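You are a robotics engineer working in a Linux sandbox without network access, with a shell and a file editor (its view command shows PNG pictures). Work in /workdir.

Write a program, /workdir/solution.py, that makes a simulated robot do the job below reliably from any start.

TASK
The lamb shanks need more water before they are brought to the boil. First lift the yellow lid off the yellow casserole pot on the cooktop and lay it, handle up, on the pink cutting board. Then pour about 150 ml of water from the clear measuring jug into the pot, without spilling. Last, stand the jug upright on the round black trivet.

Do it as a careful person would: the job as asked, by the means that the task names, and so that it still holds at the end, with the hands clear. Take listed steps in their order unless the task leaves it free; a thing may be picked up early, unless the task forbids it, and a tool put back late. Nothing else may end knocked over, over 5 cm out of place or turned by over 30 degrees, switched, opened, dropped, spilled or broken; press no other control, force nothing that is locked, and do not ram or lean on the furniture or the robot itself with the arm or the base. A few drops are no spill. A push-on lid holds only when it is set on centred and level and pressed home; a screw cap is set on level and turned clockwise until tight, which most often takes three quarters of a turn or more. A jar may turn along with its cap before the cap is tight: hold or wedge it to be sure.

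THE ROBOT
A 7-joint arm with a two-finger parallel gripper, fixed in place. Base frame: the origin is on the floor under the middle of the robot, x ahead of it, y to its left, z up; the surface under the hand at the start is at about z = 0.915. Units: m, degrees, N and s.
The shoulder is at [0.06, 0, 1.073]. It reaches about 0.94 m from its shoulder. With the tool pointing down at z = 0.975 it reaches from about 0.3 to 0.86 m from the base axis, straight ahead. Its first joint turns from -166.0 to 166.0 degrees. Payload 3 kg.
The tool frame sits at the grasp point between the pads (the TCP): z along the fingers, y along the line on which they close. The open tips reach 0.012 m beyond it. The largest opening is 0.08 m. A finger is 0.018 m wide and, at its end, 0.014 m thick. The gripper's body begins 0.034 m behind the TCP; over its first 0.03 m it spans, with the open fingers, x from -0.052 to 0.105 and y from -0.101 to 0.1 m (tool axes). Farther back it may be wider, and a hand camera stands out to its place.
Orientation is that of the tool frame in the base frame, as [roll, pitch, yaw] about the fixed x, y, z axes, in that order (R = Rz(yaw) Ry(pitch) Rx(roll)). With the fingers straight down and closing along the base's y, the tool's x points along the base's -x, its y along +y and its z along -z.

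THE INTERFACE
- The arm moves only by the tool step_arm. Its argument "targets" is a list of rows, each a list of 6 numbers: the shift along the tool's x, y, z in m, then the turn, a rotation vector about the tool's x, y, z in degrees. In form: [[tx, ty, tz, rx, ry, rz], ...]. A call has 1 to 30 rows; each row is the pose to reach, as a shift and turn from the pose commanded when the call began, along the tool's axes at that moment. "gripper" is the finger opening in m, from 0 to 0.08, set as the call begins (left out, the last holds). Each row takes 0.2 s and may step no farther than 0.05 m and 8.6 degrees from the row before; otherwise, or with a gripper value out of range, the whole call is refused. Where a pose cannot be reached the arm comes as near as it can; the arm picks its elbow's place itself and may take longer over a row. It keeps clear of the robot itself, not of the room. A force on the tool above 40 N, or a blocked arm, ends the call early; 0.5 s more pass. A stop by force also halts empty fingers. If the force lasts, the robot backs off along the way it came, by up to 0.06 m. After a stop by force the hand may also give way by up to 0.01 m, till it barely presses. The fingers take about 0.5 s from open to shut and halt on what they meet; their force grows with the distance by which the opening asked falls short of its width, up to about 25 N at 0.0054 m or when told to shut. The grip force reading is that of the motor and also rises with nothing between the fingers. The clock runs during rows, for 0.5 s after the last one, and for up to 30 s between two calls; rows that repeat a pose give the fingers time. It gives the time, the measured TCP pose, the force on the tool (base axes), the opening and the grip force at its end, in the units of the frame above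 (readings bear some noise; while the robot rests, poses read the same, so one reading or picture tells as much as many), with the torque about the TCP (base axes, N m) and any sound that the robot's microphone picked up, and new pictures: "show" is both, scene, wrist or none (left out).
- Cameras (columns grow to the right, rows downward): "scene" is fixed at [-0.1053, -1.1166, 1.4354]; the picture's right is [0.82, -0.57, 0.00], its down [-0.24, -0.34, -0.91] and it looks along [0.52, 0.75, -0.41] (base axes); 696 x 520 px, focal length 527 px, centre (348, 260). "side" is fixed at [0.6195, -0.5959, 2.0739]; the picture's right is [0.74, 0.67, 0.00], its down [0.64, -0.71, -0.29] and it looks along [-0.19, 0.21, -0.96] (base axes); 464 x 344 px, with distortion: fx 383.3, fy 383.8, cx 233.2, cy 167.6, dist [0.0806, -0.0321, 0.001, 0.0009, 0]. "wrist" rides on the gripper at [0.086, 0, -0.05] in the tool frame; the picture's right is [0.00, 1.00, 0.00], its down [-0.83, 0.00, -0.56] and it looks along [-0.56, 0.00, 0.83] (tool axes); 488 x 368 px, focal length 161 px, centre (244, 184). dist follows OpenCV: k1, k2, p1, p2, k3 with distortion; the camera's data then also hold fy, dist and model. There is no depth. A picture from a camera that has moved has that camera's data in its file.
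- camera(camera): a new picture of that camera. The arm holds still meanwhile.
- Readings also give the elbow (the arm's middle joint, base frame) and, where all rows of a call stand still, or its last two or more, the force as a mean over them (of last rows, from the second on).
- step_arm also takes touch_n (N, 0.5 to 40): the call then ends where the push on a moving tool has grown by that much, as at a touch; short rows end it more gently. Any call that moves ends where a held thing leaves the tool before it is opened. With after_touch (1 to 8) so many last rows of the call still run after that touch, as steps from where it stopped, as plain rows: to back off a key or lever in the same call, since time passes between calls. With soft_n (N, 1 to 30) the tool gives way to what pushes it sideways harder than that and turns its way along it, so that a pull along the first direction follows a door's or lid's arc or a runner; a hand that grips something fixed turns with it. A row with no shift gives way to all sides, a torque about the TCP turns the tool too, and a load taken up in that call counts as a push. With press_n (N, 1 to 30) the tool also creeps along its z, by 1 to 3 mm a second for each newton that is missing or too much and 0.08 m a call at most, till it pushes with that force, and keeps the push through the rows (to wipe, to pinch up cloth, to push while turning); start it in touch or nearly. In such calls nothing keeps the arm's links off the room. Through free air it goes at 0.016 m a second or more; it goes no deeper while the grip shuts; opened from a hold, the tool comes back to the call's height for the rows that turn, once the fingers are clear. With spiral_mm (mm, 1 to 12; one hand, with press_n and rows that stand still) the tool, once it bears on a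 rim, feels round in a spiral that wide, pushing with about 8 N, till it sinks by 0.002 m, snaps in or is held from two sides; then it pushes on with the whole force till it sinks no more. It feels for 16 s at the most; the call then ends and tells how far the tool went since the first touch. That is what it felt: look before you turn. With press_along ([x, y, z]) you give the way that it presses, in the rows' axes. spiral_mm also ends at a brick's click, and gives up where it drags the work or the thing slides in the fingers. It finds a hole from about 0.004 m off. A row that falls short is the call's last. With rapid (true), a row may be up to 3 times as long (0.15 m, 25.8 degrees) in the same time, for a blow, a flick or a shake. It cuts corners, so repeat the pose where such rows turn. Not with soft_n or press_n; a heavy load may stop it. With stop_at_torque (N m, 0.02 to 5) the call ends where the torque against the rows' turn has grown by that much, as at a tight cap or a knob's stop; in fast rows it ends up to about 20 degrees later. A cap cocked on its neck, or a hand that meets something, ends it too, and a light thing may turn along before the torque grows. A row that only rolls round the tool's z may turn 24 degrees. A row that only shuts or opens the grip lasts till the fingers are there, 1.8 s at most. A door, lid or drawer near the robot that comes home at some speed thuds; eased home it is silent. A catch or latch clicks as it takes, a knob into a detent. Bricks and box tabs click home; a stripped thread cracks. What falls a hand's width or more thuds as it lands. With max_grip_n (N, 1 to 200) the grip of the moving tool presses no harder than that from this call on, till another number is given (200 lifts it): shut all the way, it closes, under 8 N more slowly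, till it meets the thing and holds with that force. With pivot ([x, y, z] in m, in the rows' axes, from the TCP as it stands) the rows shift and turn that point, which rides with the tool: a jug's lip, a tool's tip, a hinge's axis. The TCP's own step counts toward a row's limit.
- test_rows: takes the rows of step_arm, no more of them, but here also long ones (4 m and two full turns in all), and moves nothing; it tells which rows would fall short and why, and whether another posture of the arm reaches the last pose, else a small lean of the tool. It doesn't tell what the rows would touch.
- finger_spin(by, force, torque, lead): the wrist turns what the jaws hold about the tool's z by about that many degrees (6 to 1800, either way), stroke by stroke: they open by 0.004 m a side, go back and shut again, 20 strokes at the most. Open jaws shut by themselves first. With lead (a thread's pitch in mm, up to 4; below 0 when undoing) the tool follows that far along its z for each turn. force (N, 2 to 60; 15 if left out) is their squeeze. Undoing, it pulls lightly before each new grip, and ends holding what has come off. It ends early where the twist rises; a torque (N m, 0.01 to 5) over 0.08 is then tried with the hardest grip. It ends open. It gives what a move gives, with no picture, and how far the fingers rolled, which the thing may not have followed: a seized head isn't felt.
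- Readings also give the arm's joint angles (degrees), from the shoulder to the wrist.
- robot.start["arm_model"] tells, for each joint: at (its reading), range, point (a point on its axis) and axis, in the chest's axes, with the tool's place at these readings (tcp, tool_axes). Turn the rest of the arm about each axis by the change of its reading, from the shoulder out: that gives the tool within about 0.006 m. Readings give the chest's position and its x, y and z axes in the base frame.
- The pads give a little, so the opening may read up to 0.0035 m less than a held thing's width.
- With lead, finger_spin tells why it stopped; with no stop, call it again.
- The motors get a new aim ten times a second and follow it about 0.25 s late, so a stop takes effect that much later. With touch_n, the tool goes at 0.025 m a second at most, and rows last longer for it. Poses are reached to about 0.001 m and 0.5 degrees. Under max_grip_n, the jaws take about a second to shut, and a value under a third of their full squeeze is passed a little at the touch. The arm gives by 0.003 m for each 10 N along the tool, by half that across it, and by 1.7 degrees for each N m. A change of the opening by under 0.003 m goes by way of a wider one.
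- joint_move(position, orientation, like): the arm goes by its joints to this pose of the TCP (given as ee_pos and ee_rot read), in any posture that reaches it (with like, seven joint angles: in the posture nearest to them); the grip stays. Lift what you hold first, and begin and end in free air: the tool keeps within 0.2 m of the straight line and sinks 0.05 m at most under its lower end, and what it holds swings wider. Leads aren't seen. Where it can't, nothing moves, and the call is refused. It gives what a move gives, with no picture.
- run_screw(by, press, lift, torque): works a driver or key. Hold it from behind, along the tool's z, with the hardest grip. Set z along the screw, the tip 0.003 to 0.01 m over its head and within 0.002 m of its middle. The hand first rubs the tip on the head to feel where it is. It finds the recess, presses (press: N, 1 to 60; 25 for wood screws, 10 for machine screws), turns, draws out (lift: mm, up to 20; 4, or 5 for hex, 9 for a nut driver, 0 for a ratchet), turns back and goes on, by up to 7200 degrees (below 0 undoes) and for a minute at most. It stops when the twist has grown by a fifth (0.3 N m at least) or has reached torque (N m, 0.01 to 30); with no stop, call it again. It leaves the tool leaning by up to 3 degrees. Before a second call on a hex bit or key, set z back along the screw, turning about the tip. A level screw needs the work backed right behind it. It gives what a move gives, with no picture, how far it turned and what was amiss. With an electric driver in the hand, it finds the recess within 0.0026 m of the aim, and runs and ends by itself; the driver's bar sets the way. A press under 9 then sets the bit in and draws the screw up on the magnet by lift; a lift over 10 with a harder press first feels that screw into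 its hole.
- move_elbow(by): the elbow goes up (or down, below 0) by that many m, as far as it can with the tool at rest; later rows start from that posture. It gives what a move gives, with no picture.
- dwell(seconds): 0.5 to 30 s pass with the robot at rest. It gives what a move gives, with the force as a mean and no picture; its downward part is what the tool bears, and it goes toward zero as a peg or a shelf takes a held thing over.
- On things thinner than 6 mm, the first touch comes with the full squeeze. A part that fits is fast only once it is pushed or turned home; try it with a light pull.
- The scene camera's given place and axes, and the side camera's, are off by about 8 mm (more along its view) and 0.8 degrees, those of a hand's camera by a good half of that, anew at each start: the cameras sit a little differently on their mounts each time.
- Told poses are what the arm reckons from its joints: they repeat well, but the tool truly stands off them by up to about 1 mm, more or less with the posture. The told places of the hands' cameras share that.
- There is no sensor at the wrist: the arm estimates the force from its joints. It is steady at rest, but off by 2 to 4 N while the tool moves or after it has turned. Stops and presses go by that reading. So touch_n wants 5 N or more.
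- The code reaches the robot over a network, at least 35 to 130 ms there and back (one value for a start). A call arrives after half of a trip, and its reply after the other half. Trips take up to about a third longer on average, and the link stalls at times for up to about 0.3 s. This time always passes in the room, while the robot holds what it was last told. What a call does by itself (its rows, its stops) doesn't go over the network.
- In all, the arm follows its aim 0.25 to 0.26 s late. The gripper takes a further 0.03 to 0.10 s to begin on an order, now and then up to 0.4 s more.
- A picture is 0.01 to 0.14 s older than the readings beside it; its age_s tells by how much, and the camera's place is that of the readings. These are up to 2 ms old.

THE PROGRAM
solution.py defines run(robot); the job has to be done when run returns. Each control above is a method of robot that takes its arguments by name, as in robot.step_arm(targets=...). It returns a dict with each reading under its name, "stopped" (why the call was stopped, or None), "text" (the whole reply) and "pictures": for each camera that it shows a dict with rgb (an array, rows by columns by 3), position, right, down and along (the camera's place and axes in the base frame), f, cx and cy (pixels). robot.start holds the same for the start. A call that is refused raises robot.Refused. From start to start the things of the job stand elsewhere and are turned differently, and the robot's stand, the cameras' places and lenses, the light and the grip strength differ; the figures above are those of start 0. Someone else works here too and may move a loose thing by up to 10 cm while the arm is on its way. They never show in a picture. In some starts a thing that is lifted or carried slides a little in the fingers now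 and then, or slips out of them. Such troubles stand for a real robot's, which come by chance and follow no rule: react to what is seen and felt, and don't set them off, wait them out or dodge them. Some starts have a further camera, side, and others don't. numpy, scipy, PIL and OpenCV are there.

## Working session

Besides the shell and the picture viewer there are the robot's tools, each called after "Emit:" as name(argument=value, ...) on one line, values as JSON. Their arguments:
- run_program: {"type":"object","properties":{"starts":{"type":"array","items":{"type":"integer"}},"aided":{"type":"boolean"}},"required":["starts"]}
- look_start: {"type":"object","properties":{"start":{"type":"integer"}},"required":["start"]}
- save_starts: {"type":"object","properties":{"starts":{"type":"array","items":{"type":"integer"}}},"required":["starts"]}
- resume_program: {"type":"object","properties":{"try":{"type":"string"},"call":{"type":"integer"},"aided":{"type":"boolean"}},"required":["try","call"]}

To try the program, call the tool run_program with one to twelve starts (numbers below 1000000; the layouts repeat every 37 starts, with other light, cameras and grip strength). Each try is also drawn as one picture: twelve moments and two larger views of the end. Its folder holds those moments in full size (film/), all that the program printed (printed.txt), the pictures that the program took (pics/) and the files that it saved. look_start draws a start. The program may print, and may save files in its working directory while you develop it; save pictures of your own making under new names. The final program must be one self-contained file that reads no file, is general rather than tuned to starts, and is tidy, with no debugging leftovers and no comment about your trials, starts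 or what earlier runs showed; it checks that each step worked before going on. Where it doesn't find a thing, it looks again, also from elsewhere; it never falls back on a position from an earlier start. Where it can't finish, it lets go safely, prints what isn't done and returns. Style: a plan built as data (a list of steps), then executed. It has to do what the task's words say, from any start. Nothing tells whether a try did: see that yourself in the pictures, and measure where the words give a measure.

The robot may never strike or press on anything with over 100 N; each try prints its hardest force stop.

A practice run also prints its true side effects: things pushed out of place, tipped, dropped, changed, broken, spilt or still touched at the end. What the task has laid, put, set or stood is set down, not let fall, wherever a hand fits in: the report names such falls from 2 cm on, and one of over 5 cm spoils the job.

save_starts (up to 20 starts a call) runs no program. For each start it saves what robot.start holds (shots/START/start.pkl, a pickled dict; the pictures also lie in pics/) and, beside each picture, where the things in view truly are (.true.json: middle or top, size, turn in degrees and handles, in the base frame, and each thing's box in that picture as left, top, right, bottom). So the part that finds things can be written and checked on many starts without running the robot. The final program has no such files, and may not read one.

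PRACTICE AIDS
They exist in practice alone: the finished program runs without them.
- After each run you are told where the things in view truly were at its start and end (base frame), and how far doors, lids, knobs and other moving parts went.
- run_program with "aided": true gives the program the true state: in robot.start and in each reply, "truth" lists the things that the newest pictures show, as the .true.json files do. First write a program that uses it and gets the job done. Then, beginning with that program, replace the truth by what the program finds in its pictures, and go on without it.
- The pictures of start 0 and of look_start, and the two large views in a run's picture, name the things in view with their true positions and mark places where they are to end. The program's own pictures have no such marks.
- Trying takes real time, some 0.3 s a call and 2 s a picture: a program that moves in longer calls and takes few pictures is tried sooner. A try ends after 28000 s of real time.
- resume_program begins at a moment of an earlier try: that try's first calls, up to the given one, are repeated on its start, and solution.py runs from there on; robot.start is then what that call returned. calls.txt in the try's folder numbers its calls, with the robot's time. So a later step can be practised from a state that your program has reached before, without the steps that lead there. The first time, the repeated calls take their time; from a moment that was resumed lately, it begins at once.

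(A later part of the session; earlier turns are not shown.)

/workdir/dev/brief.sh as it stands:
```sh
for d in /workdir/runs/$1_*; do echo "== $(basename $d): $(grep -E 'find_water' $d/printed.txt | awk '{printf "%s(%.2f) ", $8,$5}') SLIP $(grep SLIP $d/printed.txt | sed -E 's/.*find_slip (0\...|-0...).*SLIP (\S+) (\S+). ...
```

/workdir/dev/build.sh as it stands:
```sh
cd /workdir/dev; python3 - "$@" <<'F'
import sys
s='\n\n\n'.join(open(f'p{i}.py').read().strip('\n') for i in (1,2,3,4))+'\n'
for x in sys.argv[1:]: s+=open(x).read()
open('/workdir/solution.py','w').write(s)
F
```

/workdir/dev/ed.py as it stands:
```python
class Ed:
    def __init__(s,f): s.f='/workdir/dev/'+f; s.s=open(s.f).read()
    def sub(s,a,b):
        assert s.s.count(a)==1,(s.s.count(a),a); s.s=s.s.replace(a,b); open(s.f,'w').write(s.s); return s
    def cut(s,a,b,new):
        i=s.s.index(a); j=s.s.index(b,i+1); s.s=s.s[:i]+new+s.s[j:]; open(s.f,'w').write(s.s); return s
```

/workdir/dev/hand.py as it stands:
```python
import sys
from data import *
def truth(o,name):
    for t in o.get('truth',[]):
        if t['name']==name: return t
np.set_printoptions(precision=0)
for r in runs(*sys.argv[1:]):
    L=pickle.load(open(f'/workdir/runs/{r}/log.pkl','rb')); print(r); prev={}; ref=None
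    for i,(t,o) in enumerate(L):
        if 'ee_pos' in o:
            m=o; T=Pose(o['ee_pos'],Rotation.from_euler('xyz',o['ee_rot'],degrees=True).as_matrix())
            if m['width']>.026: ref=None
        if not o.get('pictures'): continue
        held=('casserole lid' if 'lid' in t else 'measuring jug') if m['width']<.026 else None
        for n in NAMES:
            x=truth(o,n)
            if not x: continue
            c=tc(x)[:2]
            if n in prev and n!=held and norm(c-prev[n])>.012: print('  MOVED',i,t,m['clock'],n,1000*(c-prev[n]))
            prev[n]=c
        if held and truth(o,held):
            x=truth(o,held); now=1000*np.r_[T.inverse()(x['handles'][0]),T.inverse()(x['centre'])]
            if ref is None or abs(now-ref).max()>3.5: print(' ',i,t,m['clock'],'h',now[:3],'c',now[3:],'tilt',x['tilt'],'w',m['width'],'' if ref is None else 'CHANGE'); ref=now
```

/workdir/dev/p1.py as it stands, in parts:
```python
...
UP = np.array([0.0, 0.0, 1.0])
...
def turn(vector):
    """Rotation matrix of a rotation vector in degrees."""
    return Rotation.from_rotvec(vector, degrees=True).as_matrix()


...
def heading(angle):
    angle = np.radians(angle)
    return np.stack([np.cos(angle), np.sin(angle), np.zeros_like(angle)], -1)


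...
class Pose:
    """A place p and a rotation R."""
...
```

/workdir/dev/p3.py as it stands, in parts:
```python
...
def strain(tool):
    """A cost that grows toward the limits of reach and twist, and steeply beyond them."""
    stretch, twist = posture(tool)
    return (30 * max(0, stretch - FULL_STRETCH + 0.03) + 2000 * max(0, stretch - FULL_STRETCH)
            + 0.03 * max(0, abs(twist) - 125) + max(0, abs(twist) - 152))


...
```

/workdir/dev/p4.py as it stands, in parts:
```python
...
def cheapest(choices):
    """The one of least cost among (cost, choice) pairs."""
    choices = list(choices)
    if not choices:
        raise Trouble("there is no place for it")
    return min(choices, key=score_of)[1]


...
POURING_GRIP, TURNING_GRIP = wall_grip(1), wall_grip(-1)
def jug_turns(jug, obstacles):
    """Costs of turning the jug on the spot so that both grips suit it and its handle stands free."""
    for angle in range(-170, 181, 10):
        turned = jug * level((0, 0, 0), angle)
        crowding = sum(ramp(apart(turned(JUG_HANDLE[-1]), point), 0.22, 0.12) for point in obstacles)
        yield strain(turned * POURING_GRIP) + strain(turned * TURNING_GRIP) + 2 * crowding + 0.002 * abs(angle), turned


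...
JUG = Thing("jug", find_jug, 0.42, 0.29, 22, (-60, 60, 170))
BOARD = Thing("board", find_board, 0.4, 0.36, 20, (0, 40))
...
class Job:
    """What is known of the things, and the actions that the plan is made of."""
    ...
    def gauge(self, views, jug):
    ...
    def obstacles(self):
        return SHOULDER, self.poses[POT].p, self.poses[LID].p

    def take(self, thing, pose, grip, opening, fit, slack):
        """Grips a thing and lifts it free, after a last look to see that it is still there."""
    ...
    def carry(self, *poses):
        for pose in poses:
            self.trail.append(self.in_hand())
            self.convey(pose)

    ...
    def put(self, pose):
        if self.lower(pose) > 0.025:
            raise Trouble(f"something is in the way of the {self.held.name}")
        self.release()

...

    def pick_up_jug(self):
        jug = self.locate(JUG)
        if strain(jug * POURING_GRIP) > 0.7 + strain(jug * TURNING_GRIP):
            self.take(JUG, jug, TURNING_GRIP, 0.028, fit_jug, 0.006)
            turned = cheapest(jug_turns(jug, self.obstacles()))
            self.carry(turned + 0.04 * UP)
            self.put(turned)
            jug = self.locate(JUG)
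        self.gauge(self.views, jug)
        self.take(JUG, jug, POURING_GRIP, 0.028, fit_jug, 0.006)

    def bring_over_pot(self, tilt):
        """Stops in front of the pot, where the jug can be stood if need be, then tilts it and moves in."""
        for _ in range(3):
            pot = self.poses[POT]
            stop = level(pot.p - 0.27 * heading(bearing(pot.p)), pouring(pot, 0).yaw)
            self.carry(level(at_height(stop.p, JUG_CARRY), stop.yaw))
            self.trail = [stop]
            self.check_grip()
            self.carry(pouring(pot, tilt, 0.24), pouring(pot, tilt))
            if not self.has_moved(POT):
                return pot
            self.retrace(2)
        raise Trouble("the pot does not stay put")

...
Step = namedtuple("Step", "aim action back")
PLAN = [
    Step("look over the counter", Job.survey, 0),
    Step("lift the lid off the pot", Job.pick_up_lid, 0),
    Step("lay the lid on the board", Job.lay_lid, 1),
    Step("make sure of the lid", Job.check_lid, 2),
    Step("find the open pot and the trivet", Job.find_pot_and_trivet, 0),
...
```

Emit:
run_program(starts=[40,41,42,43,45,46,47,48,49,50,52,54], aided=true)

```text
start 40: the program ran to its end; ended at 169 s after 93 calls; force stops 0; side effects: none; picture: runs/017_start40/film.png
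truly, at the start (base frame, m): casserole lid middle [0.45, 0.579, 1.06], turned -74.0 degrees; pink cutting board middle [0.781, 0.385, 0.922], turned -153.0 degrees; measuring jug middle [0.436, 0.171, 0.987], turned 165.0 degrees; casserole pot middle [0.415, 0.604, 0.97], turned -60.0 degrees; trivet top [0.544, -0.076, 0.933], turned -14.0 degrees; onion wedge middle [0.364, 0.554, 0.969], turned 89.0 degrees; onion wedge middle [0.338, 0.599, 0.97], turned 117.0 degrees
truly, at the end (base frame, m): casserole lid middle [0.773, 0.383, 0.966], turned -92.0 degrees; pink cutting board middle [0.781, 0.385, 0.922], turned -153.0 degrees; measuring jug middle [0.555, -0.065, 1.005], turned 52.0 degrees; casserole pot middle [0.415, 0.604, 0.97], turned -60.0 degrees; trivet top [0.544, -0.076, 0.933], turned -14.0 degrees; trivet middle [0.544, -0.076, 0.924], turned -14.0 degrees; mushroom gills middle [0.803, 0.029, 0.958], turned -25.0 degrees; mushroom gills middle [0.809, 0.017, 0.958], turned -25.0 degrees; mushroom gills middle [0.808, 0.048, 0.958], turned -25.0 degrees; mushroom gills middle [0.828, 0.007, 0.958], turned -25.0 degrees; mushroom gills middle [0.819, 0.063, 0.958], turned -25.0 degrees; mushroom stem middle [0.834, 0.035, 0.969], turned -25.0 degrees; mushroom gills middle [0.844, 0.004, 0.958], turned -25.0 degrees; mushroom gills middle [0.832, 0.067, 0.958], turned -25.0 degrees; portobello mushroom middle [0.834, 0.035, 0.951], turned -25.0 degrees
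truly, parts that move: top kitchen unit drawer slides from 0 (shut) to 635 (open) mm: 0 at the start, 0 to 0 on the way, 0 at the end; front right burner knob turns from 0 (shut) to 190 (open) degrees: 0 at the start, 0 to 0 on the way, 0 at the end; back right burner knob turns from 0 (shut) to 190 (open) degrees: 0 at the start, 0 to 0 on the way, 0 at the end; second kitchen unit drawer slides from 0 (shut) to 635 (open) mm: 0 at the start, 0 to 0 on the way, 0 at the end; oven dial turns from 0 (shut) to 240 (open) degrees: 0 at the start, 0 to 0 on the way, 0 at the end

start 41: the program ran to its end; ended at 207 s after 113 calls; force stops 0; side effects: none; picture: runs/017_start41/film.png
truly, at the start (base frame, m): casserole lid middle [0.728, -0.159, 1.06], turned -119.0 degrees; pink cutting board middle [0.696, -0.45, 0.922], turned 76.0 degrees; measuring jug middle [0.349, -0.412, 0.987], turned 160.0 degrees; casserole pot middle [0.721, -0.116, 0.97], turned -105.0 degrees; trivet top [0.305, -0.647, 0.933], turned 143.0 degrees
truly, at the end (base frame, m): casserole lid middle [0.697, -0.452, 0.966], turned 176.0 degrees; pink cutting board middle [0.696, -0.45, 0.922], turned 76.0 degrees; measuring jug middle [0.32, -0.644, 1.005], turned 22.0 degrees; casserole pot middle [0.721, -0.116, 0.97], turned -105.0 degrees; trivet top [0.305, -0.647, 0.933], turned 143.0 degrees; trivet middle [0.305, -0.647, 0.924], turned 143.0 degrees
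truly, parts that move: front right burner knob turns from 0 (shut) to 190 (open) degrees: 0 at the start, 0 to 0 on the way, 0 at the end; back right burner knob turns from 0 (shut) to 190 (open) degrees: 0 at the start, 0 to 0 on the way, 0 at the end; oven dial turns from 0 (shut) to 240 (open) degrees: 0 at the start, 0 to 0 on the way, 0 at the end; top kitchen unit drawer slides from 0 (shut) to 635 (open) mm: 0 at the start, 0 to 0 on the way, 0 at the end

start 42: the program ran to its end; ended at 182 s after 94 calls; force stops 0; side effects: none; picture: runs/017_start42/film.png
truly, at the start (base frame, m): casserole lid middle [0.678, -0.159, 1.06], turned -119.0 degrees; pink cutting board middle [0.71, -0.552, 0.922], turned -93.0 degrees; measuring jug middle [0.264, -0.352, 0.987], turned -17.0 degrees; casserole pot middle [0.671, -0.117, 0.97], turned -105.0 degrees; trivet top [0.266, -0.658, 0.933], turned -13.0 degrees; trivet middle [0.266, -0.658, 0.924], turned -13.0 degrees
truly, at the end (base frame, m): casserole lid middle [0.706, -0.552, 0.966], turned -52.0 degrees; pink cutting board middle [0.71, -0.552, 0.922], turned -93.0 degrees; measuring jug middle [0.28, -0.655, 1.005], turned 22.0 degrees; casserole pot middle [0.671, -0.117, 0.97], turned -105.0 degrees; trivet top [0.266, -0.658, 0.933], turned -13.0 degrees; trivet middle [0.266, -0.658, 0.924], turned -13.0 degrees
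truly, parts that move: front right burner knob turns from 0 (shut) to 190 (open) degrees: 0 at the start, 0 to 0 on the way, 0 at the end; back right burner knob turns from 0 (shut) to 190 (open) degrees: 0 at the start, 0 to 0 on the way, 0 at the end; top kitchen unit drawer slides from 0 (shut) to 635 (open) mm: 0 at the start, 0 to 0 on the way, 0 at the end; oven dial turns from 0 (shut) to 240 (open) degrees: 0 at the start, 0 to 0 on the way, 0 at the end

start 43: the program ran to its end; ended at 111 s after 67 calls; force stops 0; side effects: water jug is still touched; picture: runs/017_start43/film.png
truly, at the start (base frame, m): casserole lid middle [0.678, -0.159, 1.06], turned -119.0 degrees; pink cutting board middle [0.714, -0.519, 0.922], turned -31.0 degrees; measuring jug middle [0.359, -0.427, 0.987], turned -63.0 degrees; casserole pot middle [0.671, -0.116, 0.97], turned -105.0 degrees; trivet top [0.292, -0.721, 0.933], turned 57.0 degrees; onion wedge middle [0.612, -0.065, 0.97], turned 72.0 degrees; onion wedge middle [0.665, -0.07, 0.981], turned -148.0 degrees; lamb shank middle [0.626, -0.142, 0.952], turned -101.0 degrees
truly, at the end (base frame, m): casserole lid middle [0.71, -0.514, 0.966], turned -72.0 degrees; pink cutting board middle [0.714, -0.519, 0.922], turned -31.0 degrees; measuring jug middle [0.359, -0.426, 1.035], turned -64.0 degrees; casserole pot middle [0.671, -0.116, 0.97], turned -105.0 degrees; trivet top [0.292, -0.721, 0.933], turned 57.0 degrees; top kitchen unit drawer middle [0.488, -0.556, 0.79], slid to 0.0 (shut 0.0, open 0.635); trivet middle [0.292, -0.721, 0.924], turned 57.0 degrees; front right burner knob middle [0.274, -0.18, 0.848], turned to 0.0 degrees (shut 0.0, open 190.0); mushroom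 gills middle [0.555, -0.788, 0.958], turned -70.0 degrees; mushroom gills middle [0.538, -0.797, 0.958], turned -70.0 degrees; mushroom gills middle [0.574, -0.784, 0.958], turned -70.0 degrees; mushroom gills middle [0.534, -0.81, 0.958], turned -70.0 degrees; mushroom gills middle [0.585, -0.791, 0.958], turned -70.0 degrees; mushroom stem middle [0.565, -0.815, 0.969], turned -70.0 degrees; portobello mushroom middle [0.565, -0.815, 0.951], turned -70.0 degrees; mushroom gills middle [0.54, -0.83, 0.958], turned -70.0 degrees
truly, parts that move: front right burner knob turns from 0 (shut) to 190 (open) degrees: 0 at the start, 0 to 0 on the way, 0 at the end; back right burner knob turns from 0 (shut) to 190 (open) degrees: 0 at the start, 0 to 0 on the way, 0 at the end; top kitchen unit drawer slides from 0 (shut) to 635 (open) mm: 0 at the start, 0 to 0 on the way, 0 at the end

start 45: the program ran to its end; ended at 177 s after 93 calls; force stops 0; side effects: none; picture: runs/017_start45/film.png
truly, at the start (base frame, m): casserole lid middle [0.678, -0.109, 1.06], turned -119.0 degrees; pink cutting board middle [0.691, -0.461, 0.922], turned -41.0 degrees; measuring jug middle [0.265, -0.301, 0.987], turned 30.0 degrees; casserole pot middle [0.671, -0.066, 0.97], turned -105.0 degrees; trivet top [0.268, -0.658, 0.933], turned -9.0 degrees; onion wedge middle [0.599, -0.066, 0.969], turned 44.0 degrees; onion wedge middle [0.612, -0.015, 0.97], turned 72.0 degrees; lamb shank middle [0.626, -0.092, 0.952], turned -101.0 degrees; lamb shank middle [0.689, 0.011, 0.956], turned 162.0 degrees
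truly, at the end (base frame, m): casserole lid middle [0.69, -0.461, 0.966], turned -82.0 degrees; pink cutting board middle [0.691, -0.461, 0.922], turned -41.0 degrees; measuring jug middle [0.283, -0.654, 1.005], turned 22.0 degrees; casserole pot middle [0.671, -0.066, 0.97], turned -105.0 degrees; trivet top [0.268, -0.658, 0.933], turned -10.0 degrees; trivet middle [0.268, -0.658, 0.924], turned -10.0 degrees
truly, parts that move: front right burner knob turns from 0 (shut) to 190 (open) degrees: 0 at the start, 0 to 0 on the way, 0 at the end; top kitchen unit drawer slides from 0 (shut) to 635 (open) mm: 0 at the start, 0 to 0 on the way, 0 at the end; back right burner knob turns from 0 (shut) to 190 (open) degrees: 0 at the start, 0 to 0 on the way, 0 at the end; oven dial turns from 0 (shut) to 240 (open) degrees: 0 at the start, 0 to 0 on the way, 0 at the end

start 46: the program ran to its end; ended at 171 s after 93 calls; force stops 0; side effects: none; picture: runs/017_start46/film.png
truly, at the start (base frame, m): casserole lid middle [0.678, -0.209, 1.06], turned -119.0 degrees; pink cutting board middle [0.662, -0.536, 0.922], turned -32.0 degrees; measuring jug middle [0.307, -0.439, 0.987], turned 55.0 degrees; casserole pot middle [0.671, -0.166, 0.97], turned -105.0 degrees; trivet top [0.315, -0.703, 0.933], turned -48.0 degrees; trivet middle [0.315, -0.703, 0.924], turned -48.0 degrees
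truly, at the end (base frame, m): casserole lid middle [0.663, -0.536, 0.966], turned -72.0 degrees; pink cutting board middle [0.662, -0.536, 0.922], turned -32.0 degrees; measuring jug middle [0.321, -0.689, 1.005], turned 72.0 degrees; casserole pot middle [0.671, -0.166, 0.97], turned -105.0 degrees; trivet top [0.315, -0.703, 0.933], turned -48.0 degrees; trivet middle [0.315, -0.703, 0.924], turned -48.0 degrees; front right burner knob middle [0.274, -0.23, 0.848], turned to 0.0 degrees (shut 0.0, open 190.0)
truly, parts that move: front right burner knob turns from 0 (shut) to 190 (open) degrees: 0 at the start, 0 to 0 on the way, 0 at the end; back right burner knob turns from 0 (shut) to 190 (open) degrees: 0 at the start, 0 to 0 on the way, 0 at the end; top kitchen unit drawer slides from 0 (shut) to 635 (open) mm: 0 at the start, 0 to 0 on the way, 0 at the end; second kitchen unit drawer slides from 0 (shut) to 635 (open) mm: 0 at the start, 0 to 0 on the way, 0 at the end; oven dial turns from 0 (shut) to 240 (open) degrees: 0 at the start, 0 to 0 on the way, 0 at the end

start 47: the program ran to its end; ended at 176 s after 94 calls; force stops 0; side effects: none; picture: runs/017_start47/film.png
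truly, at the start (base frame, m): casserole lid middle [0.678, -0.159, 1.06], turned -119.0 degrees; pink cutting board middle [0.631, -0.575, 0.922], turned -39.0 degrees; measuring jug middle [0.339, -0.342, 0.987], turned -33.0 degrees; casserole pot middle [0.671, -0.117, 0.97], turned -105.0 degrees; trivet top [0.3, -0.726, 0.933], turned 135.0 degrees
truly, at the end (base frame, m): casserole lid middle [0.623, -0.567, 0.966], turned -98.0 degrees; pink cutting board middle [0.631, -0.575, 0.922], turned -39.0 degrees; measuring jug middle [0.303, -0.711, 1.005], turned 81.0 degrees; casserole pot middle [0.671, -0.117, 0.97], turned -105.0 degrees; trivet top [0.3, -0.726, 0.933], turned 135.0 degrees
truly, parts that move: front right burner knob turns from 0 (shut) to 190 (open) degrees: 0 at the start, 0 to 0 on the way, 0 at the end; back right burner knob turns from 0 (shut) to 190 (open) degrees: 0 at the start, 0 to 0 on the way, 0 at the end; top kitchen unit drawer slides from 0 (shut) to 635 (open) mm: 0 at the start, 0 to 0 on the way, 0 at the end; oven dial turns from 0 (shut) to 240 (open) degrees: 0 at the start, 0 to 0 on the way, 0 at the end

start 48: the program ran to its end; ended at 174 s after 95 calls; force stops 0; side effects: none; picture: runs/017_start48/film.png
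truly, at the start (base frame, m): casserole lid middle [0.678, -0.109, 1.06], turned -119.0 degrees; pink cutting board middle [0.634, -0.4, 0.922], turned -172.0 degrees; measuring jug middle [0.344, -0.43, 0.987], turned 60.0 degrees; casserole pot middle [0.671, -0.066, 0.97], turned -105.0 degrees; trivet top [0.297, -0.68, 0.933], turned -113.0 degrees
truly, at the end (base frame, m): casserole lid middle [0.635, -0.401, 0.966], turned 147.0 degrees; pink cutting board middle [0.634, -0.4, 0.922], turned -172.0 degrees; measuring jug middle [0.307, -0.669, 1.005], turned 52.0 degrees; casserole pot middle [0.671, -0.066, 0.97], turned -105.0 degrees; trivet top [0.297, -0.68, 0.933], turned -113.0 degrees; trivet middle [0.297, -0.68, 0.924], turned -113.0 degrees
truly, parts that move: front right burner knob turns from 0 (shut) to 190 (open) degrees: 0 at the start, 0 to 0 on the way, 0 at the end; top kitchen unit drawer slides from 0 (shut) to 635 (open) mm: 0 at the start, 0 to 0 on the way, 0 at the end; back right burner knob turns from 0 (shut) to 190 (open) degrees: 0 at the start, 0 to 0 on the way, 0 at the end; oven dial turns from 0 (shut) to 240 (open) degrees: 0 at the start, 0 to 0 on the way, 0 at the end

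start 49: the program ran to its end; ended at 183 s after 97 calls; force stops 0; side effects: none; picture: runs/017_start49/film.png
truly, at the start (base frame, m): casserole lid middle [0.678, -0.159, 1.06], turned -119.0 degrees; pink cutting board middle [0.652, -0.457, 0.922], turned 48.0 degrees; measuring jug middle [0.298, -0.348, 0.987], turned 178.0 degrees; casserole pot middle [0.671, -0.117, 0.97], turned -105.0 degrees; trivet top [0.348, -0.708, 0.933], turned -172.0 degrees
truly, at the end (base frame, m): casserole lid middle [0.653, -0.459, 0.966], turned 159.0 degrees; pink cutting board middle [0.652, -0.457, 0.922], turned 48.0 degrees; measuring jug middle [0.35, -0.695, 1.005], turned 81.0 degrees; casserole pot middle [0.671, -0.117, 0.97], turned -105.0 degrees; trivet top [0.348, -0.708, 0.933], turned -172.0 degrees
truly, parts that move: back right burner knob turns from 0 (shut) to 190 (open) degrees: 0 at the start, 0 to 0 on the way, 0 at the end; top kitchen unit drawer slides from 0 (shut) to 635 (open) mm: 0 at the start, 0 to 0 on the way, 0 at the end; front right burner knob turns from 0 (shut) to 190 (open) degrees: 0 at the start, 0 to 0 on the way, 0 at the end; oven dial turns from 0 (shut) to 240 (open) degrees: 0 at the start, 0 to 0 on the way, 0 at the end

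start 50: the program ran to its end; ended at 104 s after 65 calls; force stops 0; side effects: water jug is still touched; picture: runs/017_start50/film.png
truly, at the start (base frame, m): casserole lid middle [0.678, -0.109, 1.06], turned -119.0 degrees; pink cutting board middle [0.72, -0.411, 0.922], turned -125.0 degrees; measuring jug middle [0.284, -0.454, 0.987], turned -74.0 degrees; casserole pot middle [0.671, -0.067, 0.97], turned -105.0 degrees; trivet top [0.32, -0.68, 0.933], turned 73.0 degrees
truly, at the end (base frame, m): casserole lid middle [0.721, -0.411, 0.966], turned 165.0 degrees; pink cutting board middle [0.72, -0.411, 0.922], turned -125.0 degrees; measuring jug middle [0.286, -0.454, 1.034], turned -76.0 degrees; casserole pot middle [0.671, -0.067, 0.97], turned -105.0 degrees; trivet top [0.32, -0.68, 0.933], turned 73.0 degrees; trivet middle [0.32, -0.68, 0.924], turned 73.0 degrees; top kitchen unit drawer middle [0.488, -0.506, 0.79], slid to 0.0 (shut 0.0, open 0.635); mushroom gills middle [0.538, -0.747, 0.958], turned -70.0 degrees; mushroom gills middle [0.555, -0.738, 0.958], turned -70.0 degrees; mushroom gills middle [0.534, -0.76, 0.958], turned -70.0 degrees; mushroom gills middle [0.574, -0.734, 0.958], turned -70.0 degrees; mushroom gills middle [0.54, -0.781, 0.958], turned -70.0 degrees; mushroom stem middle [0.565, -0.765, 0.969], turned -70.0 degrees; mushroom gills middle [0.585, -0.741, 0.958], turned -70.0 degrees; portobello mushroom middle [0.565, -0.765, 0.951], turned -70.0 degrees; mushroom gills middle [0.55, -0.794, 0.958], turned -70.0 degrees
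truly, parts that move: front right burner knob turns from 0 (shut) to 190 (open) degrees: 0 at the start, 0 to 0 on the way, 0 at the end; top kitchen unit drawer slides from 0 (shut) to 635 (open) mm: 0 at the start, 0 to 0 on the way, 0 at the end

start 52: the program ran to its end; ended at 178 s after 93 calls; force stops 0; side effects: none; picture: runs/017_start52/film.png
truly, at the start (base frame, m): casserole lid middle [0.728, -0.109, 1.06], turned -119.0 degrees; pink cutting board middle [0.679, -0.438, 0.922], turned 79.0 degrees; measuring jug middle [0.274, -0.357, 0.987], turned 79.0 degrees; casserole pot middle [0.721, -0.066, 0.97], turned -105.0 degrees; trivet top [0.4, -0.651, 0.933], turned 179.0 degrees
truly, at the end (base frame, m): casserole lid middle [0.681, -0.438, 0.966], turned 149.0 degrees; pink cutting board middle [0.679, -0.438, 0.922], turned 79.0 degrees; measuring jug middle [0.408, -0.639, 1.005], turned 62.0 degrees; casserole pot middle [0.721, -0.066, 0.97], turned -105.0 degrees; trivet top [0.4, -0.651, 0.933], turned 179.0 degrees; trivet middle [0.4, -0.651, 0.924], turned 179.0 degrees
truly, parts that move: front right burner knob turns from 0 (shut) to 190 (open) degrees: 0 at the start, 0 to 0 on the way, 0 at the end; back right burner knob turns from 0 (shut) to 190 (open) degrees: 0 at the start, 0 to 0 on the way, 0 at the end; top kitchen unit drawer slides from 0 (shut) to 635 (open) mm: 0 at the start, 0 to 0 on the way, 0 at the end; oven dial turns from 0 (shut) to 240 (open) degrees: 0 at the start, 0 to 0 on the way, 0 at the end

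start 54: the program ran to its end; ended at 125 s after 73 calls; force stops 0; side effects: water jug is still touched; picture: runs/017_start54/film.png
truly, at the start (base frame, m): casserole lid middle [0.678, -0.109, 1.06], turned -119.0 degrees; pink cutting board middle [0.552, -0.469, 0.922], turned -97.0 degrees; measuring jug middle [0.237, -0.321, 0.987], turned -102.0 degrees; casserole pot middle [0.671, -0.067, 0.97], turned -105.0 degrees; trivet top [0.261, -0.559, 0.933], turned 170.0 degrees; onion wedge middle [0.612, -0.015, 0.97], turned 72.0 degrees; onion wedge middle [0.665, -0.02, 0.981], turned -148.0 degrees; lamb shank middle [0.626, -0.092, 0.952], turned -101.0 degrees
truly, at the end (base frame, m): casserole lid middle [0.552, -0.468, 0.966], turned 152.0 degrees; pink cutting board middle [0.552, -0.469, 0.922], turned -97.0 degrees; measuring jug middle [0.239, -0.323, 1.036], turned -104.0 degrees; casserole pot middle [0.671, -0.067, 0.97], turned -105.0 degrees; trivet top [0.261, -0.559, 0.933], turned 170.0 degrees; trivet middle [0.261, -0.559, 0.924], turned 170.0 degrees; front right burner knob middle [0.274, -0.13, 0.848], turned to 0.0 degrees (shut 0.0, open 190.0); top kitchen unit drawer middle [0.488, -0.506, 0.79], slid to 0.0 (shut 0.0, open 0.635); back right burner knob middle [0.274, -0.03, 0.848], turned to 0.0 degrees (shut 0.0, open 190.0)
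truly, parts that move: front right burner knob turns from 0 (shut) to 190 (open) degrees: 0 at the start, 0 to 0 on the way, 0 at the end; top kitchen unit drawer slides from 0 (shut) to 635 (open) mm: 0 at the start, 0 to 0 on the way, 0 at the end; back right burner knob turns from 0 (shut) to 190 (open) degrees: 0 at the start, 0 to 0 on the way, 0 at the end
```

```bash
cd /workdir/dev; sh brief.sh 017; python3 hand.py 017 | grep -E "MOVED|start|CHANGE"
```

```text
== 017_start40: 291(0.54) 123(0.49) 138(0.52)  SLIP 0.08:-2,2 0.10:-6,8 0.63:-0,-0 0.58:-0,0 0.52:-0,-0 0.63:-0,0 
Poured about 153 ml.
== 017_start41: 303(0.56) 297(0.57) 132(0.40) 144(0.51)  SLIP 0.29:-2,-2 0.27:-2,-0 0.52:24,-0 0.54:-2,-0 0.44:-6,2 0.53:-0,-0 0.56:-0,0 
Could not pick up the jug: the jug has slid in the fingers
Poured about 153 ml.
== 017_start42: 297(0.59) 132(0.41) 147(0.58)  SLIP 0.48:-0,0 0.41:-0,0 0.56:0,0 0.49:-2,2 0.55:-0,0 0.58:-0,0 
Poured about 150 ml.
== 017_start43:  SLIP 0.44:2,-0 0.41:2,0 
  File "solution.py", line 1044, in pick_up_jug
    self.take(JUG, jug, TURNING_GRIP, 0.028, fit_jug, 0.006)
  File "solution.py", line 907, in take
    self.check_grip()
  File "solution.py", line 919, in check_grip
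    score, seen = find_slip(self.arm.look(), self.first_grip, lid_edges if self.held is LID else filled_jug_edges)
  File "solution.py", line 1169, in g
    t=time.time(); r=f(*a,**k); x=''
  File "solution.py", line 505, in find_slip
    return best_of((support(edges_of([view], pose), pose.p, pose.R, 2.5), pose) for pose in poses)
  File "solution.py", line 445, in best_of
    return max(findings, key=score_of)
  File "solution.py", line 505, in <genexpr>
    return best_of((support(edges_of([view], pose), pose.p, pose.R, 2.5), pose) for pose in poses)
  File "solution.py", line 915, in filled_jug_edges
    return jug_edges(views, jug) + 2 * water_edges(views, jug, self.water)
  File "solution.py", line 458, in water_edges
    height = JUG_FLOOR + millilitres / (1e6 * np.pi * JUG_BORE ** 2)
                         ~~~~~~~~~~~~^~~~~~~~~~~~~~~~~~~~~~~~~~~~~~~
TypeError: unsupported operand type(s) for /: 'NoneType' and 'float'
== 017_start45: 297(0.58) 111(0.24) 141(0.52)  SLIP 0.38:2,0 0.39:2,-0 0.57:2,-0 0.50:2,-0 0.41:2,0 0.51:2,0 
Poured about 156 ml.
== 017_start46: 291(0.56) 117(0.32) 144(0.50)  SLIP 0.41:2,0 0.38:2,0 0.52:-0,-0 0.54:-0,0 0.51:2,0 0.53:-0,0 
Poured about 147 ml.
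== 017_start47: 285(0.58) 117(0.35) 138(0.55)  SLIP 0.41:2,-0 0.40:2,0 0.51:-2,-0 0.51:-4,2 0.53:-0,-0 0.52:4,2 
Poured about 147 ml.
== 017_start48: 306(0.56) 132(0.38) 156(0.53)  SLIP 0.33:-0,0 0.37:-0,0 0.43:2,0 0.47:-0,0 0.45:2,0 0.45:2,0 
Poured about 150 ml.
== 017_start49: 297(0.61) 132(0.40) 147(0.52)  SLIP 0.37:-2,2 0.33:-2,2 0.56:2,2 0.39:-6,2 0.54:0,0 0.54:-0,-0 
Poured about 150 ml.
== 017_start50:  SLIP 0.32:-2,0 0.28:-0,0 
  File "solution.py", line 1044, in pick_up_jug
    self.take(JUG, jug, TURNING_GRIP, 0.028, fit_jug, 0.006)
  File "solution.py", line 907, in take
    self.check_grip()
  File "solution.py", line 919, in check_grip
    score, seen = find_slip(self.arm.look(), self.first_grip, lid_edges if self.held is LID else filled_jug_edges)
  File "solution.py", line 1169, in g
    t=time.time(); r=f(*a,**k); x=''
  File "solution.py", line 505, in find_slip
    return best_of((support(edges_of([view], pose), pose.p, pose.R, 2.5), pose) for pose in poses)
  File "solution.py", line 445, in best_of
    return max(findings, key=score_of)
  File "solution.py", line 505, in <genexpr>
    return best_of((support(edges_of([view], pose), pose.p, pose.R, 2.5), pose) for pose in poses)
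  File "solution.py", line 915, in filled_jug_edges
    return jug_edges(views, jug) + 2 * water_edges(views, jug, self.water)
  File "solution.py", line 458, in water_edges
    height = JUG_FLOOR + millilitres / (1e6 * np.pi * JUG_BORE ** 2)
                         ~~~~~~~~~~~~^~~~~~~~~~~~~~~~~~~~~~~~~~~~~~~
TypeError: unsupported operand type(s) for /: 'NoneType' and 'float'
== 017_start52: 294(0.56) 132(0.32) 141(0.47)  SLIP 0.33:-2,-0 0.35:-2,0 0.60:-0,-0 0.50:-0,0 0.50:2,-0 0.53:-0,2 
Poured about 153 ml.
== 017_start54:  SLIP 0.34:-0,0 0.30:-0,0 
  File "solution.py", line 1044, in pick_up_jug
    self.take(JUG, jug, TURNING_GRIP, 0.028, fit_jug, 0.006)
  File "solution.py", line 907, in take
    self.check_grip()
  File "solution.py", line 919, in check_grip
    score, seen = find_slip(self.arm.look(), self.first_grip, lid_edges if self.held is LID else filled_jug_edges)
  File "solution.py", line 1169, in g
    t=time.time(); r=f(*a,**k); x=''
  File "solution.py", line 505, in find_slip
    return best_of((support(edges_of([view], pose), pose.p, pose.R, 2.5), pose) for pose in poses)
  File "solution.py", line 445, in best_of
    return max(findings, key=score_of)
  File "solution.py", line 505, in <genexpr>
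    return best_of((support(edges_of([view], pose), pose.p, pose.R, 2.5), pose) for pose in poses)
  File "solution.py", line 915, in filled_jug_edges
    return jug_edges(views, jug) + 2 * water_edges(views, jug, self.water)
  File "solution.py", line 458, in water_edges
    height = JUG_FLOOR + millilitres / (1e6 * np.pi * JUG_BORE ** 2)
                         ~~~~~~~~~~~~^~~~~~~~~~~~~~~~~~~~~~~~~~~~~~~
TypeError: unsupported operand type(s) for /: 'NoneType' and 'float'
017_start40
  MOVED 42 check_lid.locate 68.0 casserole lid [12.  5.]
017_start41
  MOVED 42 check_lid.locate 68.6 casserole lid [11. -6.]
017_start42
017_start43
017_start45
017_start46
017_start47
017_start48
017_start49
  MOVED 42 check_lid.locate 72.4 casserole lid [11. -9.]
017_start50
017_start52
017_start54
```

```bash
cd /workdir/dev; python3 - <<'F'
from ed import Ed
e=Ed('p4.py')
e.cut('''    def pick_up_jug(self):''','''    def bring_over_pot''','''    def inspect_jug(self):
        jug = self.locate(JUG)
        self.gauge(self.views, jug)
        return jug

    def pick_up_jug(self):
        jug = self.inspect_jug()
        if strain(jug * POURING_GRIP) > 0.7 + strain(jug * TURNING_GRIP):
            self.take(JUG, jug, TURNING_GRIP, 0.028, fit_jug, 0.006)
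            turned = cheapest(jug_turns(jug, self.obstacles()))
            self.carry(turned + 0.04 * UP)
            self.put(turned)
            jug = self.inspect_jug()
        self.take(JUG, jug, POURING_GRIP, 0.028, fit_jug, 0.006)

''')
e.sub('''        jug = self.locate(JUG)
        self.gauge(self.views, jug)
        if apart''','''        jug = self.inspect_jug()
        if apart''')
F
cat > shift.py <<'F'


_loc=Job.locate
_rng=None
_todo={'lid':1,'jug':1,'pot':1,'trivet':1}
def _off(p):
    global _rng
    if _rng is None: _rng=np.random.default_rng(int(abs(p.p[0])*1e6))
    q=Pose(p.p+_rng.uniform(.025,.1)*heading(_rng.uniform(0,360)),turn(_rng.uniform(-25,25)*UP)@p.R); print('SHIFTED belief',p.p,'->',q.p); return q
def locate(self,thing):
    p=_loc(self,thing)
    if _todo.pop(thing.name,0):
        if thing is JUG: self.gauge(self.views,p)
        p=self.poses[thing]=_off(p)
    return p
Job.locate=locate
def _shift_board(self): self.poses[BOARD]=_off(self.poses[BOARD])
PLAN.insert(1,Step('shift',_shift_board,0))
F
sh build.sh shift.py logw.py; grep NAMES data.py
```

```text
NAMES={'casserole lid':'lid','casserole pot':'pot','measuring jug':'jug','pink cutting board':'board','trivet':'trivet'}
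            if x['name'] in NAMES: K[NAMES[x['name']]]=x
            if x['name'] in NAMES: K[NAMES[x['name']]]=x
            if x['name'] in NAMES: K[NAMES[x['name']]]=x
            if x['name'] in NAMES: K[NAMES[x['name']]]=x
```

Emit:
run_program(starts=[43,50,54,56,57,59], aided=true)

```text
start 43: the program ran to its end; ended at 265 s after 140 calls; force stops 0; side effects: none; picture: runs/018_start43/film.png
truly, at the start (base frame, m): casserole lid middle [0.678, -0.159, 1.06], turned -119.0 degrees; pink cutting board middle [0.714, -0.519, 0.922], turned -31.0 degrees; measuring jug middle [0.359, -0.427, 0.987], turned -63.0 degrees; casserole pot middle [0.671, -0.116, 0.97], turned -105.0 degrees; trivet top [0.292, -0.721, 0.933], turned 57.0 degrees; onion wedge middle [0.612, -0.065, 0.97], turned 72.0 degrees; onion wedge middle [0.665, -0.07, 0.981], turned -148.0 degrees; lamb shank middle [0.626, -0.142, 0.952], turned -101.0 degrees
truly, at the end (base frame, m): casserole lid middle [0.71, -0.519, 0.966], turned -72.0 degrees; pink cutting board middle [0.714, -0.519, 0.922], turned -32.0 degrees; measuring jug middle [0.296, -0.708, 1.005], turned 71.0 degrees; casserole pot middle [0.671, -0.116, 0.97], turned -105.0 degrees; trivet top [0.292, -0.721, 0.933], turned 57.0 degrees; trivet middle [0.292, -0.721, 0.924], turned 57.0 degrees
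truly, parts that move: front right burner knob turns from 0 (shut) to 190 (open) degrees: 0 at the start, 0 to 0 on the way, 0 at the end; back right burner knob turns from 0 (shut) to 190 (open) degrees: 0 at the start, 0 to 0 on the way, 0 at the end; top kitchen unit drawer slides from 0 (shut) to 635 (open) mm: 0 at the start, 0 to 0 on the way, 0 at the end; second kitchen unit drawer slides from 0 (shut) to 635 (open) mm: 0 at the start, 0 to 0 on the way, 0 at the end; oven dial turns from 0 (shut) to 240 (open) degrees: 0 at the start, 0 to 0 on the way, 0 at the end; back left burner knob turns from 0 (shut) to 190 (open) degrees: 0 at the start, 0 to 0 on the way, 0 at the end

start 50: the program ran to its end; ended at 266 s after 142 calls; force stops 0; side effects: none; picture: runs/018_start50/film.png
truly, at the start (base frame, m): casserole lid middle [0.678, -0.109, 1.06], turned -119.0 degrees; pink cutting board middle [0.72, -0.411, 0.922], turned -125.0 degrees; measuring jug middle [0.284, -0.454, 0.987], turned -74.0 degrees; casserole pot middle [0.671, -0.067, 0.97], turned -105.0 degrees; trivet top [0.32, -0.68, 0.933], turned 73.0 degrees
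truly, at the end (base frame, m): casserole lid middle [0.718, -0.412, 0.966], turned 165.0 degrees; pink cutting board middle [0.72, -0.411, 0.922], turned -125.0 degrees; measuring jug middle [0.33, -0.67, 1.005], turned 52.0 degrees; casserole pot middle [0.671, -0.067, 0.97], turned -105.0 degrees; trivet top [0.32, -0.68, 0.933], turned 73.0 degrees; trivet middle [0.32, -0.68, 0.924], turned 73.0 degrees
truly, parts that move: front right burner knob turns from 0 (shut) to 190 (open) degrees: 0 at the start, 0 to 0 on the way, 0 at the end; top kitchen unit drawer slides from 0 (shut) to 635 (open) mm: 0 at the start, 0 to 0 on the way, 0 at the end; back right burner knob turns from 0 (shut) to 190 (open) degrees: 0 at the start, 0 to 0 on the way, 0 at the end; oven dial turns from 0 (shut) to 240 (open) degrees: 0 at the start, 0 to 0 on the way, 0 at the end

start 54: the program ran to its end; ended at 279 s after 147 calls; force stops 0; side effects: none; picture: runs/018_start54/film.png
truly, at the start (base frame, m): casserole lid middle [0.678, -0.109, 1.06], turned -119.0 degrees; pink cutting board middle [0.552, -0.469, 0.922], turned -97.0 degrees; measuring jug middle [0.237, -0.321, 0.987], turned -102.0 degrees; casserole pot middle [0.671, -0.067, 0.97], turned -105.0 degrees; trivet top [0.261, -0.559, 0.933], turned 170.0 degrees; onion wedge middle [0.612, -0.015, 0.97], turned 72.0 degrees; onion wedge middle [0.665, -0.02, 0.981], turned -148.0 degrees; lamb shank middle [0.626, -0.092, 0.952], turned -101.0 degrees
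truly, at the end (base frame, m): casserole lid middle [0.552, -0.472, 0.966], turned 152.0 degrees; pink cutting board middle [0.552, -0.469, 0.922], turned -97.0 degrees; measuring jug middle [0.273, -0.558, 1.005], turned 11.0 degrees; casserole pot middle [0.671, -0.067, 0.97], turned -105.0 degrees; trivet top [0.261, -0.559, 0.933], turned 170.0 degrees; trivet middle [0.261, -0.559, 0.924], turned 170.0 degrees
truly, parts that move: front right burner knob turns from 0 (shut) to 190 (open) degrees: 0 at the start, 0 to 0 on the way, 0 at the end; top kitchen unit drawer slides from 0 (shut) to 635 (open) mm: 0 at the start, 0 to 0 on the way, 0 at the end; back right burner knob turns from 0 (shut) to 190 (open) degrees: 0 at the start, 0 to 0 on the way, 0 at the end; oven dial turns from 0 (shut) to 240 (open) degrees: 0 at the start, 0 to 0 on the way, 0 at the end

start 56: the program ran to its end; ended at 261 s after 146 calls; force stops 0; side effects: spilled 12 ml or g; something was spilt; picture: runs/018_start56/film.png
truly, at the start (base frame, m): casserole lid middle [0.678, -0.159, 1.06], turned -119.0 degrees; pink cutting board middle [0.658, -0.464, 0.922], turned -99.0 degrees; measuring jug middle [0.251, -0.403, 0.987], turned 173.0 degrees; casserole pot middle [0.671, -0.116, 0.97], turned -105.0 degrees; trivet top [0.268, -0.604, 0.933], turned 10.0 degrees; onion wedge middle [0.599, -0.116, 0.969], turned 44.0 degrees; onion wedge middle [0.612, -0.065, 0.97], turned 72.0 degrees; lamb shank middle [0.626, -0.142, 0.952], turned -101.0 degrees
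truly, at the end (base frame, m): casserole lid middle [0.656, -0.463, 0.966], turned 162.0 degrees; pink cutting board middle [0.658, -0.464, 0.922], turned -99.0 degrees; measuring jug middle [0.28, -0.603, 1.005], turned 12.0 degrees; casserole pot middle [0.671, -0.116, 0.97], turned -105.0 degrees; trivet top [0.268, -0.604, 0.933], turned 10.0 degrees; trivet middle [0.268, -0.604, 0.924], turned 10.0 degrees
truly, parts that move: front right burner knob turns from 0 (shut) to 190 (open) degrees: 0 at the start, 0 to 0 on the way, 0 at the end; back right burner knob turns from 0 (shut) to 190 (open) degrees: 0 at the start, 0 to 0 on the way, 0 at the end; top kitchen unit drawer slides from 0 (shut) to 635 (open) mm: 0 at the start, 0 to 0 on the way, 0 at the end; oven dial turns from 0 (shut) to 240 (open) degrees: 0 at the start, 0 to 0 on the way, 0 at the end

start 57: the program ran to its end; ended at 240 s after 132 calls; force stops 0; side effects: none; picture: runs/018_start57/film.png
truly, at the start (base frame, m): casserole lid middle [0.45, 0.65, 1.06], turned -74.0 degrees; pink cutting board middle [0.637, 0.351, 0.922], turned 170.0 degrees; measuring jug middle [0.423, 0.204, 0.987], turned 142.0 degrees; casserole pot middle [0.415, 0.675, 0.97], turned -60.0 degrees; trivet top [0.653, -0.059, 0.933], turned -166.0 degrees; trivet middle [0.653, -0.059, 0.924], turned -166.0 degrees
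truly, at the end (base frame, m): casserole lid middle [0.635, 0.353, 0.966], turned -111.0 degrees; pink cutting board middle [0.637, 0.351, 0.922], turned 170.0 degrees; measuring jug middle [0.66, -0.048, 1.005], turned 61.0 degrees; casserole pot middle [0.415, 0.675, 0.97], turned -60.0 degrees; trivet top [0.653, -0.059, 0.933], turned -166.0 degrees; trivet middle [0.653, -0.059, 0.924], turned -166.0 degrees; mushroom gills middle [0.803, 0.1, 0.958], turned -25.0 degrees; mushroom gills middle [0.809, 0.088, 0.958], turned -25.0 degrees; mushroom gills middle [0.808, 0.118, 0.958], turned -25.0 degrees; mushroom gills middle [0.828, 0.078, 0.958], turned -25.0 degrees; mushroom stem middle [0.834, 0.106, 0.969], turned -25.0 degrees; mushroom gills middle [0.819, 0.134, 0.958], turned -25.0 degrees; mushroom gills middle [0.844, 0.075, 0.958], turned -25.0 degrees; portobello mushroom middle [0.834, 0.106, 0.951], turned -25.0 degrees; mushroom gills middle [0.832, 0.137, 0.958], turned -25.0 degrees
truly, parts that move: front right burner knob turns from 0 (shut) to 190 (open) degrees: 0 at the start, 0 to 0 on the way, 0 at the end; back right burner knob turns from 0 (shut) to 190 (open) degrees: 0 at the start, 0 to 0 on the way, 0 at the end; top kitchen unit drawer slides from 0 (shut) to 635 (open) mm: 0 at the start, 0 to 0 on the way, 0 at the end; second kitchen unit drawer slides from 0 (shut) to 635 (open) mm: 0 at the start, 0 to 0 on the way, 0 at the end

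start 59: the program ran to its end; ended at 228 s after 121 calls; force stops 0; side effects: none; picture: runs/018_start59/film.png
truly, at the start (base frame, m): casserole lid middle [0.678, -0.159, 1.06], turned -119.0 degrees; pink cutting board middle [0.735, -0.5, 0.922], turned -101.0 degrees; measuring jug middle [0.402, -0.515, 0.987], turned -175.0 degrees; casserole pot middle [0.671, -0.116, 0.97], turned -105.0 degrees; trivet top [0.278, -0.695, 0.933], turned 83.0 degrees; trivet middle [0.278, -0.695, 0.924], turned 83.0 degrees
truly, at the end (base frame, m): casserole lid middle [0.734, -0.498, 0.966], turned 149.0 degrees; pink cutting board middle [0.735, -0.5, 0.922], turned -101.0 degrees; measuring jug middle [0.286, -0.684, 1.005], turned 52.0 degrees; casserole pot middle [0.671, -0.116, 0.97], turned -105.0 degrees; trivet top [0.278, -0.695, 0.933], turned 83.0 degrees; trivet middle [0.278, -0.695, 0.924], turned 83.0 degrees
truly, parts that move: front right burner knob turns from 0 (shut) to 190 (open) degrees: 0 at the start, 0 to 0 on the way, 0 at the end; back right burner knob turns from 0 (shut) to 190 (open) degrees: 0 at the start, 0 to 0 on the way, 0 at the end; top kitchen unit drawer slides from 0 (shut) to 635 (open) mm: 0 at the start, 0 to 0 on the way, 0 at the end
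```

```bash
cd /workdir/dev; sh brief.sh 018 | grep -v SHIFTED; python3 hand.py 018 | grep -E "start|CHANGE"; grep -E "pour|SHIFT|Could" ../runs/018_start56/printed.txt | cut -c1-220
```

```text
== 018_start43: 297(0.57) 0(0.12) 300(0.55) 297(0.56) 108(0.41) 147(0.51)  SLIP 0.45:2,0 0.41:2,0 0.45:-6,2 0.53:-0,0 0.57:-0,-0 0.53:2,-2 0.56:2,-2 0.57:-0,0 
Could not lift the lid off the pot: the lid is no longer where it was
Could not pick up the jug: the jug is no longer where it was
Poured about 150 ml.
== 018_start50: 297(0.54) 15(0.21) 297(0.50) 297(0.55) 123(0.37) 144(0.48)  SLIP 0.31:-0,2 0.29:-0,2 0.51:2,2 0.65:0,0 0.45:2,0 0.51:-0,0 0.50:2,-0 0.52:2,-0 
Could not lift the lid off the pot: the lid is no longer where it was
Could not pick up the jug: the jug is no longer where it was
Poured about 153 ml.
== 018_start54: 297(0.56) 0(0.11) 309(0.55) 300(0.57) 132(0.32) 150(0.55)  SLIP 0.30:0,0 0.29:0,0 0.44:-0,-0 0.39:-4,-2 0.55:-0,0 0.53:0,0 0.52:2,0 0.62:-0,0 
Could not lift the lid off the pot: the lid is no longer where it was
Could not pick up the jug: the jug is no longer where it was
Poured about 150 ml.
== 018_start56: 294(0.56) 0(0.12) 297(0.55) 279(0.48) 117(0.29) 138(0.52)  SLIP 0.33:-2,-0 0.28:-2,-0 0.51:-0,0 0.43:14,0 0.42:2,0 0.41:2,-0 0.47:2,-0 0.45:2,0 0.60:-0,-0 
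Could not lift the lid off the pot: the lid is no longer where it was
Could not pick up the jug: the jug is no longer where it was
Could not pour the water into the pot: the jug has slid in the fingers
Poured about 156 ml.
== 018_start57: 294(0.57) 771(0.12) 291(0.57) 123(0.43) 141(0.45)  SLIP 0.26:-2,-0 0.26:-2,2 0.28:-2,-0 0.51:-0,-0 0.58:-0,-0 0.58:-0,-0 0.53:2,-0 0.54:-0,-0 0.55:-2,0 
Could not lift the lid off the pot: the lid is no longer where it was
Could not pick up the jug: the jug is no longer where it was
Poured about 153 ml.
== 018_start59: 303(0.56) 390(0.09) 303(0.56) 135(0.34) 156(0.51)  SLIP 0.16:0,-2 0.16:-0,-2 0.36:-0,-0 0.46:4,2 0.41:-4,0 0.48:2,-0 0.52:-2,2 
Could not lift the lid off the pot: the lid is no longer where it was
Could not pick up the jug: the jug is no longer where it was
Poured about 147 ml.
018_start43
018_start50
018_start54
018_start56
  93 pour.check_grip 156.6 h [51. 26. 49.] c [  7. -41.  62.] tilt 1 w 0.0029 CHANGE
018_start57
018_start59
SHIFTED belief [ 0.656  -0.4632  0.929 ] -> [ 0.7296 -0.4592  0.929 ]
SHIFTED belief [ 0.6777 -0.1628  1.0935] -> [ 0.6641 -0.2518  1.0935]
Could not lift the lid off the pot: the lid is no longer where it was
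SHIFTED belief [ 0.6722 -0.1149  0.915 ] -> [ 0.6308 -0.1301  0.915 ]
SHIFTED belief [ 0.269  -0.6027  0.933 ] -> [ 0.2788 -0.6394  0.933 ]
SHIFTED belief [ 0.2645 -0.4042  0.9162] -> [ 0.2972 -0.3503  0.9162]
Could not pick up the jug: the jug is no longer where it was
# 92 pour.convey t 156.6 [0.4074, -0.0291, 1.077] [-176.1, 0.2, 135.2] F [-4.2, -3.1, -1.8] w 0.0029 40.1 q [-63, -57, 50, 148, 37, 80, 6]   
@ 93 pour.check_grip find_slip 0.4397 [ 0.3671 -0.0702  0.9459] y-102.8 t0.2 SLIP 14 0 0.3s
Could not pour the water into the pot: the jug has slid in the fingers
# 112 pour.convey t 191.7 [0.4083, -0.0299, 1.0804] [-175.9, 0.1, 135.1] F [2.0, 1.4, -6.2] w 0.0029 40.4 q [-61, -54, 48, 148, 34, 78, 9]   
@ 113 pour.check_grip find_slip 0.4198 [ 0.3681 -0.0705  0.9615] y-102.9 t0.1 SLIP 2 -0 0.3s
# 114 pour.convey t 195.6 [0.4461, 0.0049, 1.1975] [133.6, -25.9, 147.3] F [-0.7, 1.0, -6.4] w 0.0029 39.7 q [-55, -33, 24, 136, 58, 101, 5]   
# 115 pour.convey t 198.8 [0.6807, -0.0478, 1.1966] [133.7, -25.9, 147.3] F [0.4, 0.3, -9.7] w 0.0029 39.6 q [-52, 15, 38, 93, 42, 83, 21]   
@ 116 pour.has_moved find_pot 0.4002 [ 0.6704 -0.1156  0.915 ] y75.8 t0.0  0.2s
# 117 pour.convey t 202.2 [0.4463, 0.005, 1.1971] [133.7, -25.9, 147.3] F [1.8, 0.1, -5.9] w 0.0029 40.1 q [-55, -33, 24, 136, 58, 101, 5]   
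# 118 pour.convey t 205.9 [0.4077, -0.0296, 1.0807] [-176.4, 0.4, 135.3] F [0.5, 1.3, -7.0] w 0.0029 40.0 q [-61, -55, 48, 148, 35, 79, 8]   
# 119 pour.convey t 207.5 [0.4471, -0.0265, 1.079] [-175.8, -0.2, 133.7] F [2.0, -0.9, -5.5] w 0.0029 39.9 q [-67, -49, 54, 142, 35, 77, 12]   
@ 120 pour.check_grip find_slip 0.4773 [ 0.4054 -0.0658  0.9602] y-104.3 t0.3 SLIP 2 -0 0.3s
# 121 pour.convey t 211.4 [0.4858, 0.0102, 1.198] [133.9, -25.8, 145.9] F [0.2, 0.2, -6.1] w 0.0029 40.6 q [-59, -29, 31, 131, 61, 98, 7]   
# 122 pour.convey t 214.5 [0.7219, -0.0339, 1.1975] [133.8, -25.5, 146.1] F [0.2, 0.5, -6.6] w 0.0029 40.1 q [-52, 24, 45, 85, 36, 78, 27]   
@ 123 pour.has_moved find_pot 0.4392 [ 0.6705 -0.1154  0.915 ] y75.9 t0.0  0.2s
# 124 pour t 221.4 [0.7163, -0.0578, 1.1833] [117.4, -29.7, 153.7] F [1.2, 3.1, -5.5] w 0.0029 39.6 q [-58, 27, 46, 89, 48, 80, 18]   
# 125 pour t 224.8 [0.7219, -0.034, 1.1975] [133.1, -25.9, 146.3] F [0.8, -1.1, -6.5] w 0.0029 40.2 q [-51, 24, 44, 86, 37, 78, 27]   
# 126 pour.convey t 227.9 [0.4859, 0.0111, 1.198] [133.9, -25.7, 145.8] F [2.8, 1.6, -5.1] w 0.0029 39.5 q [-60, -29, 32, 131, 62, 98, 6]   
# 127 pour.convey t 231.5 [0.4468, -0.0276, 1.0795] [-175.7, -0.5, 133.8] F [2.4, -0.7, -2.9] w 0.0029 40.7 q [-68, -49, 54, 141, 35, 78, 11]   
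@ 128 pour.check_grip find_slip 0.452 [ 0.4045 -0.0667  0.9608] y-104.2 t0.6 SLIP 2 0 0.3s
@ 129 pour.gauge find_water 0.292 117 ML 117 0.0s
```

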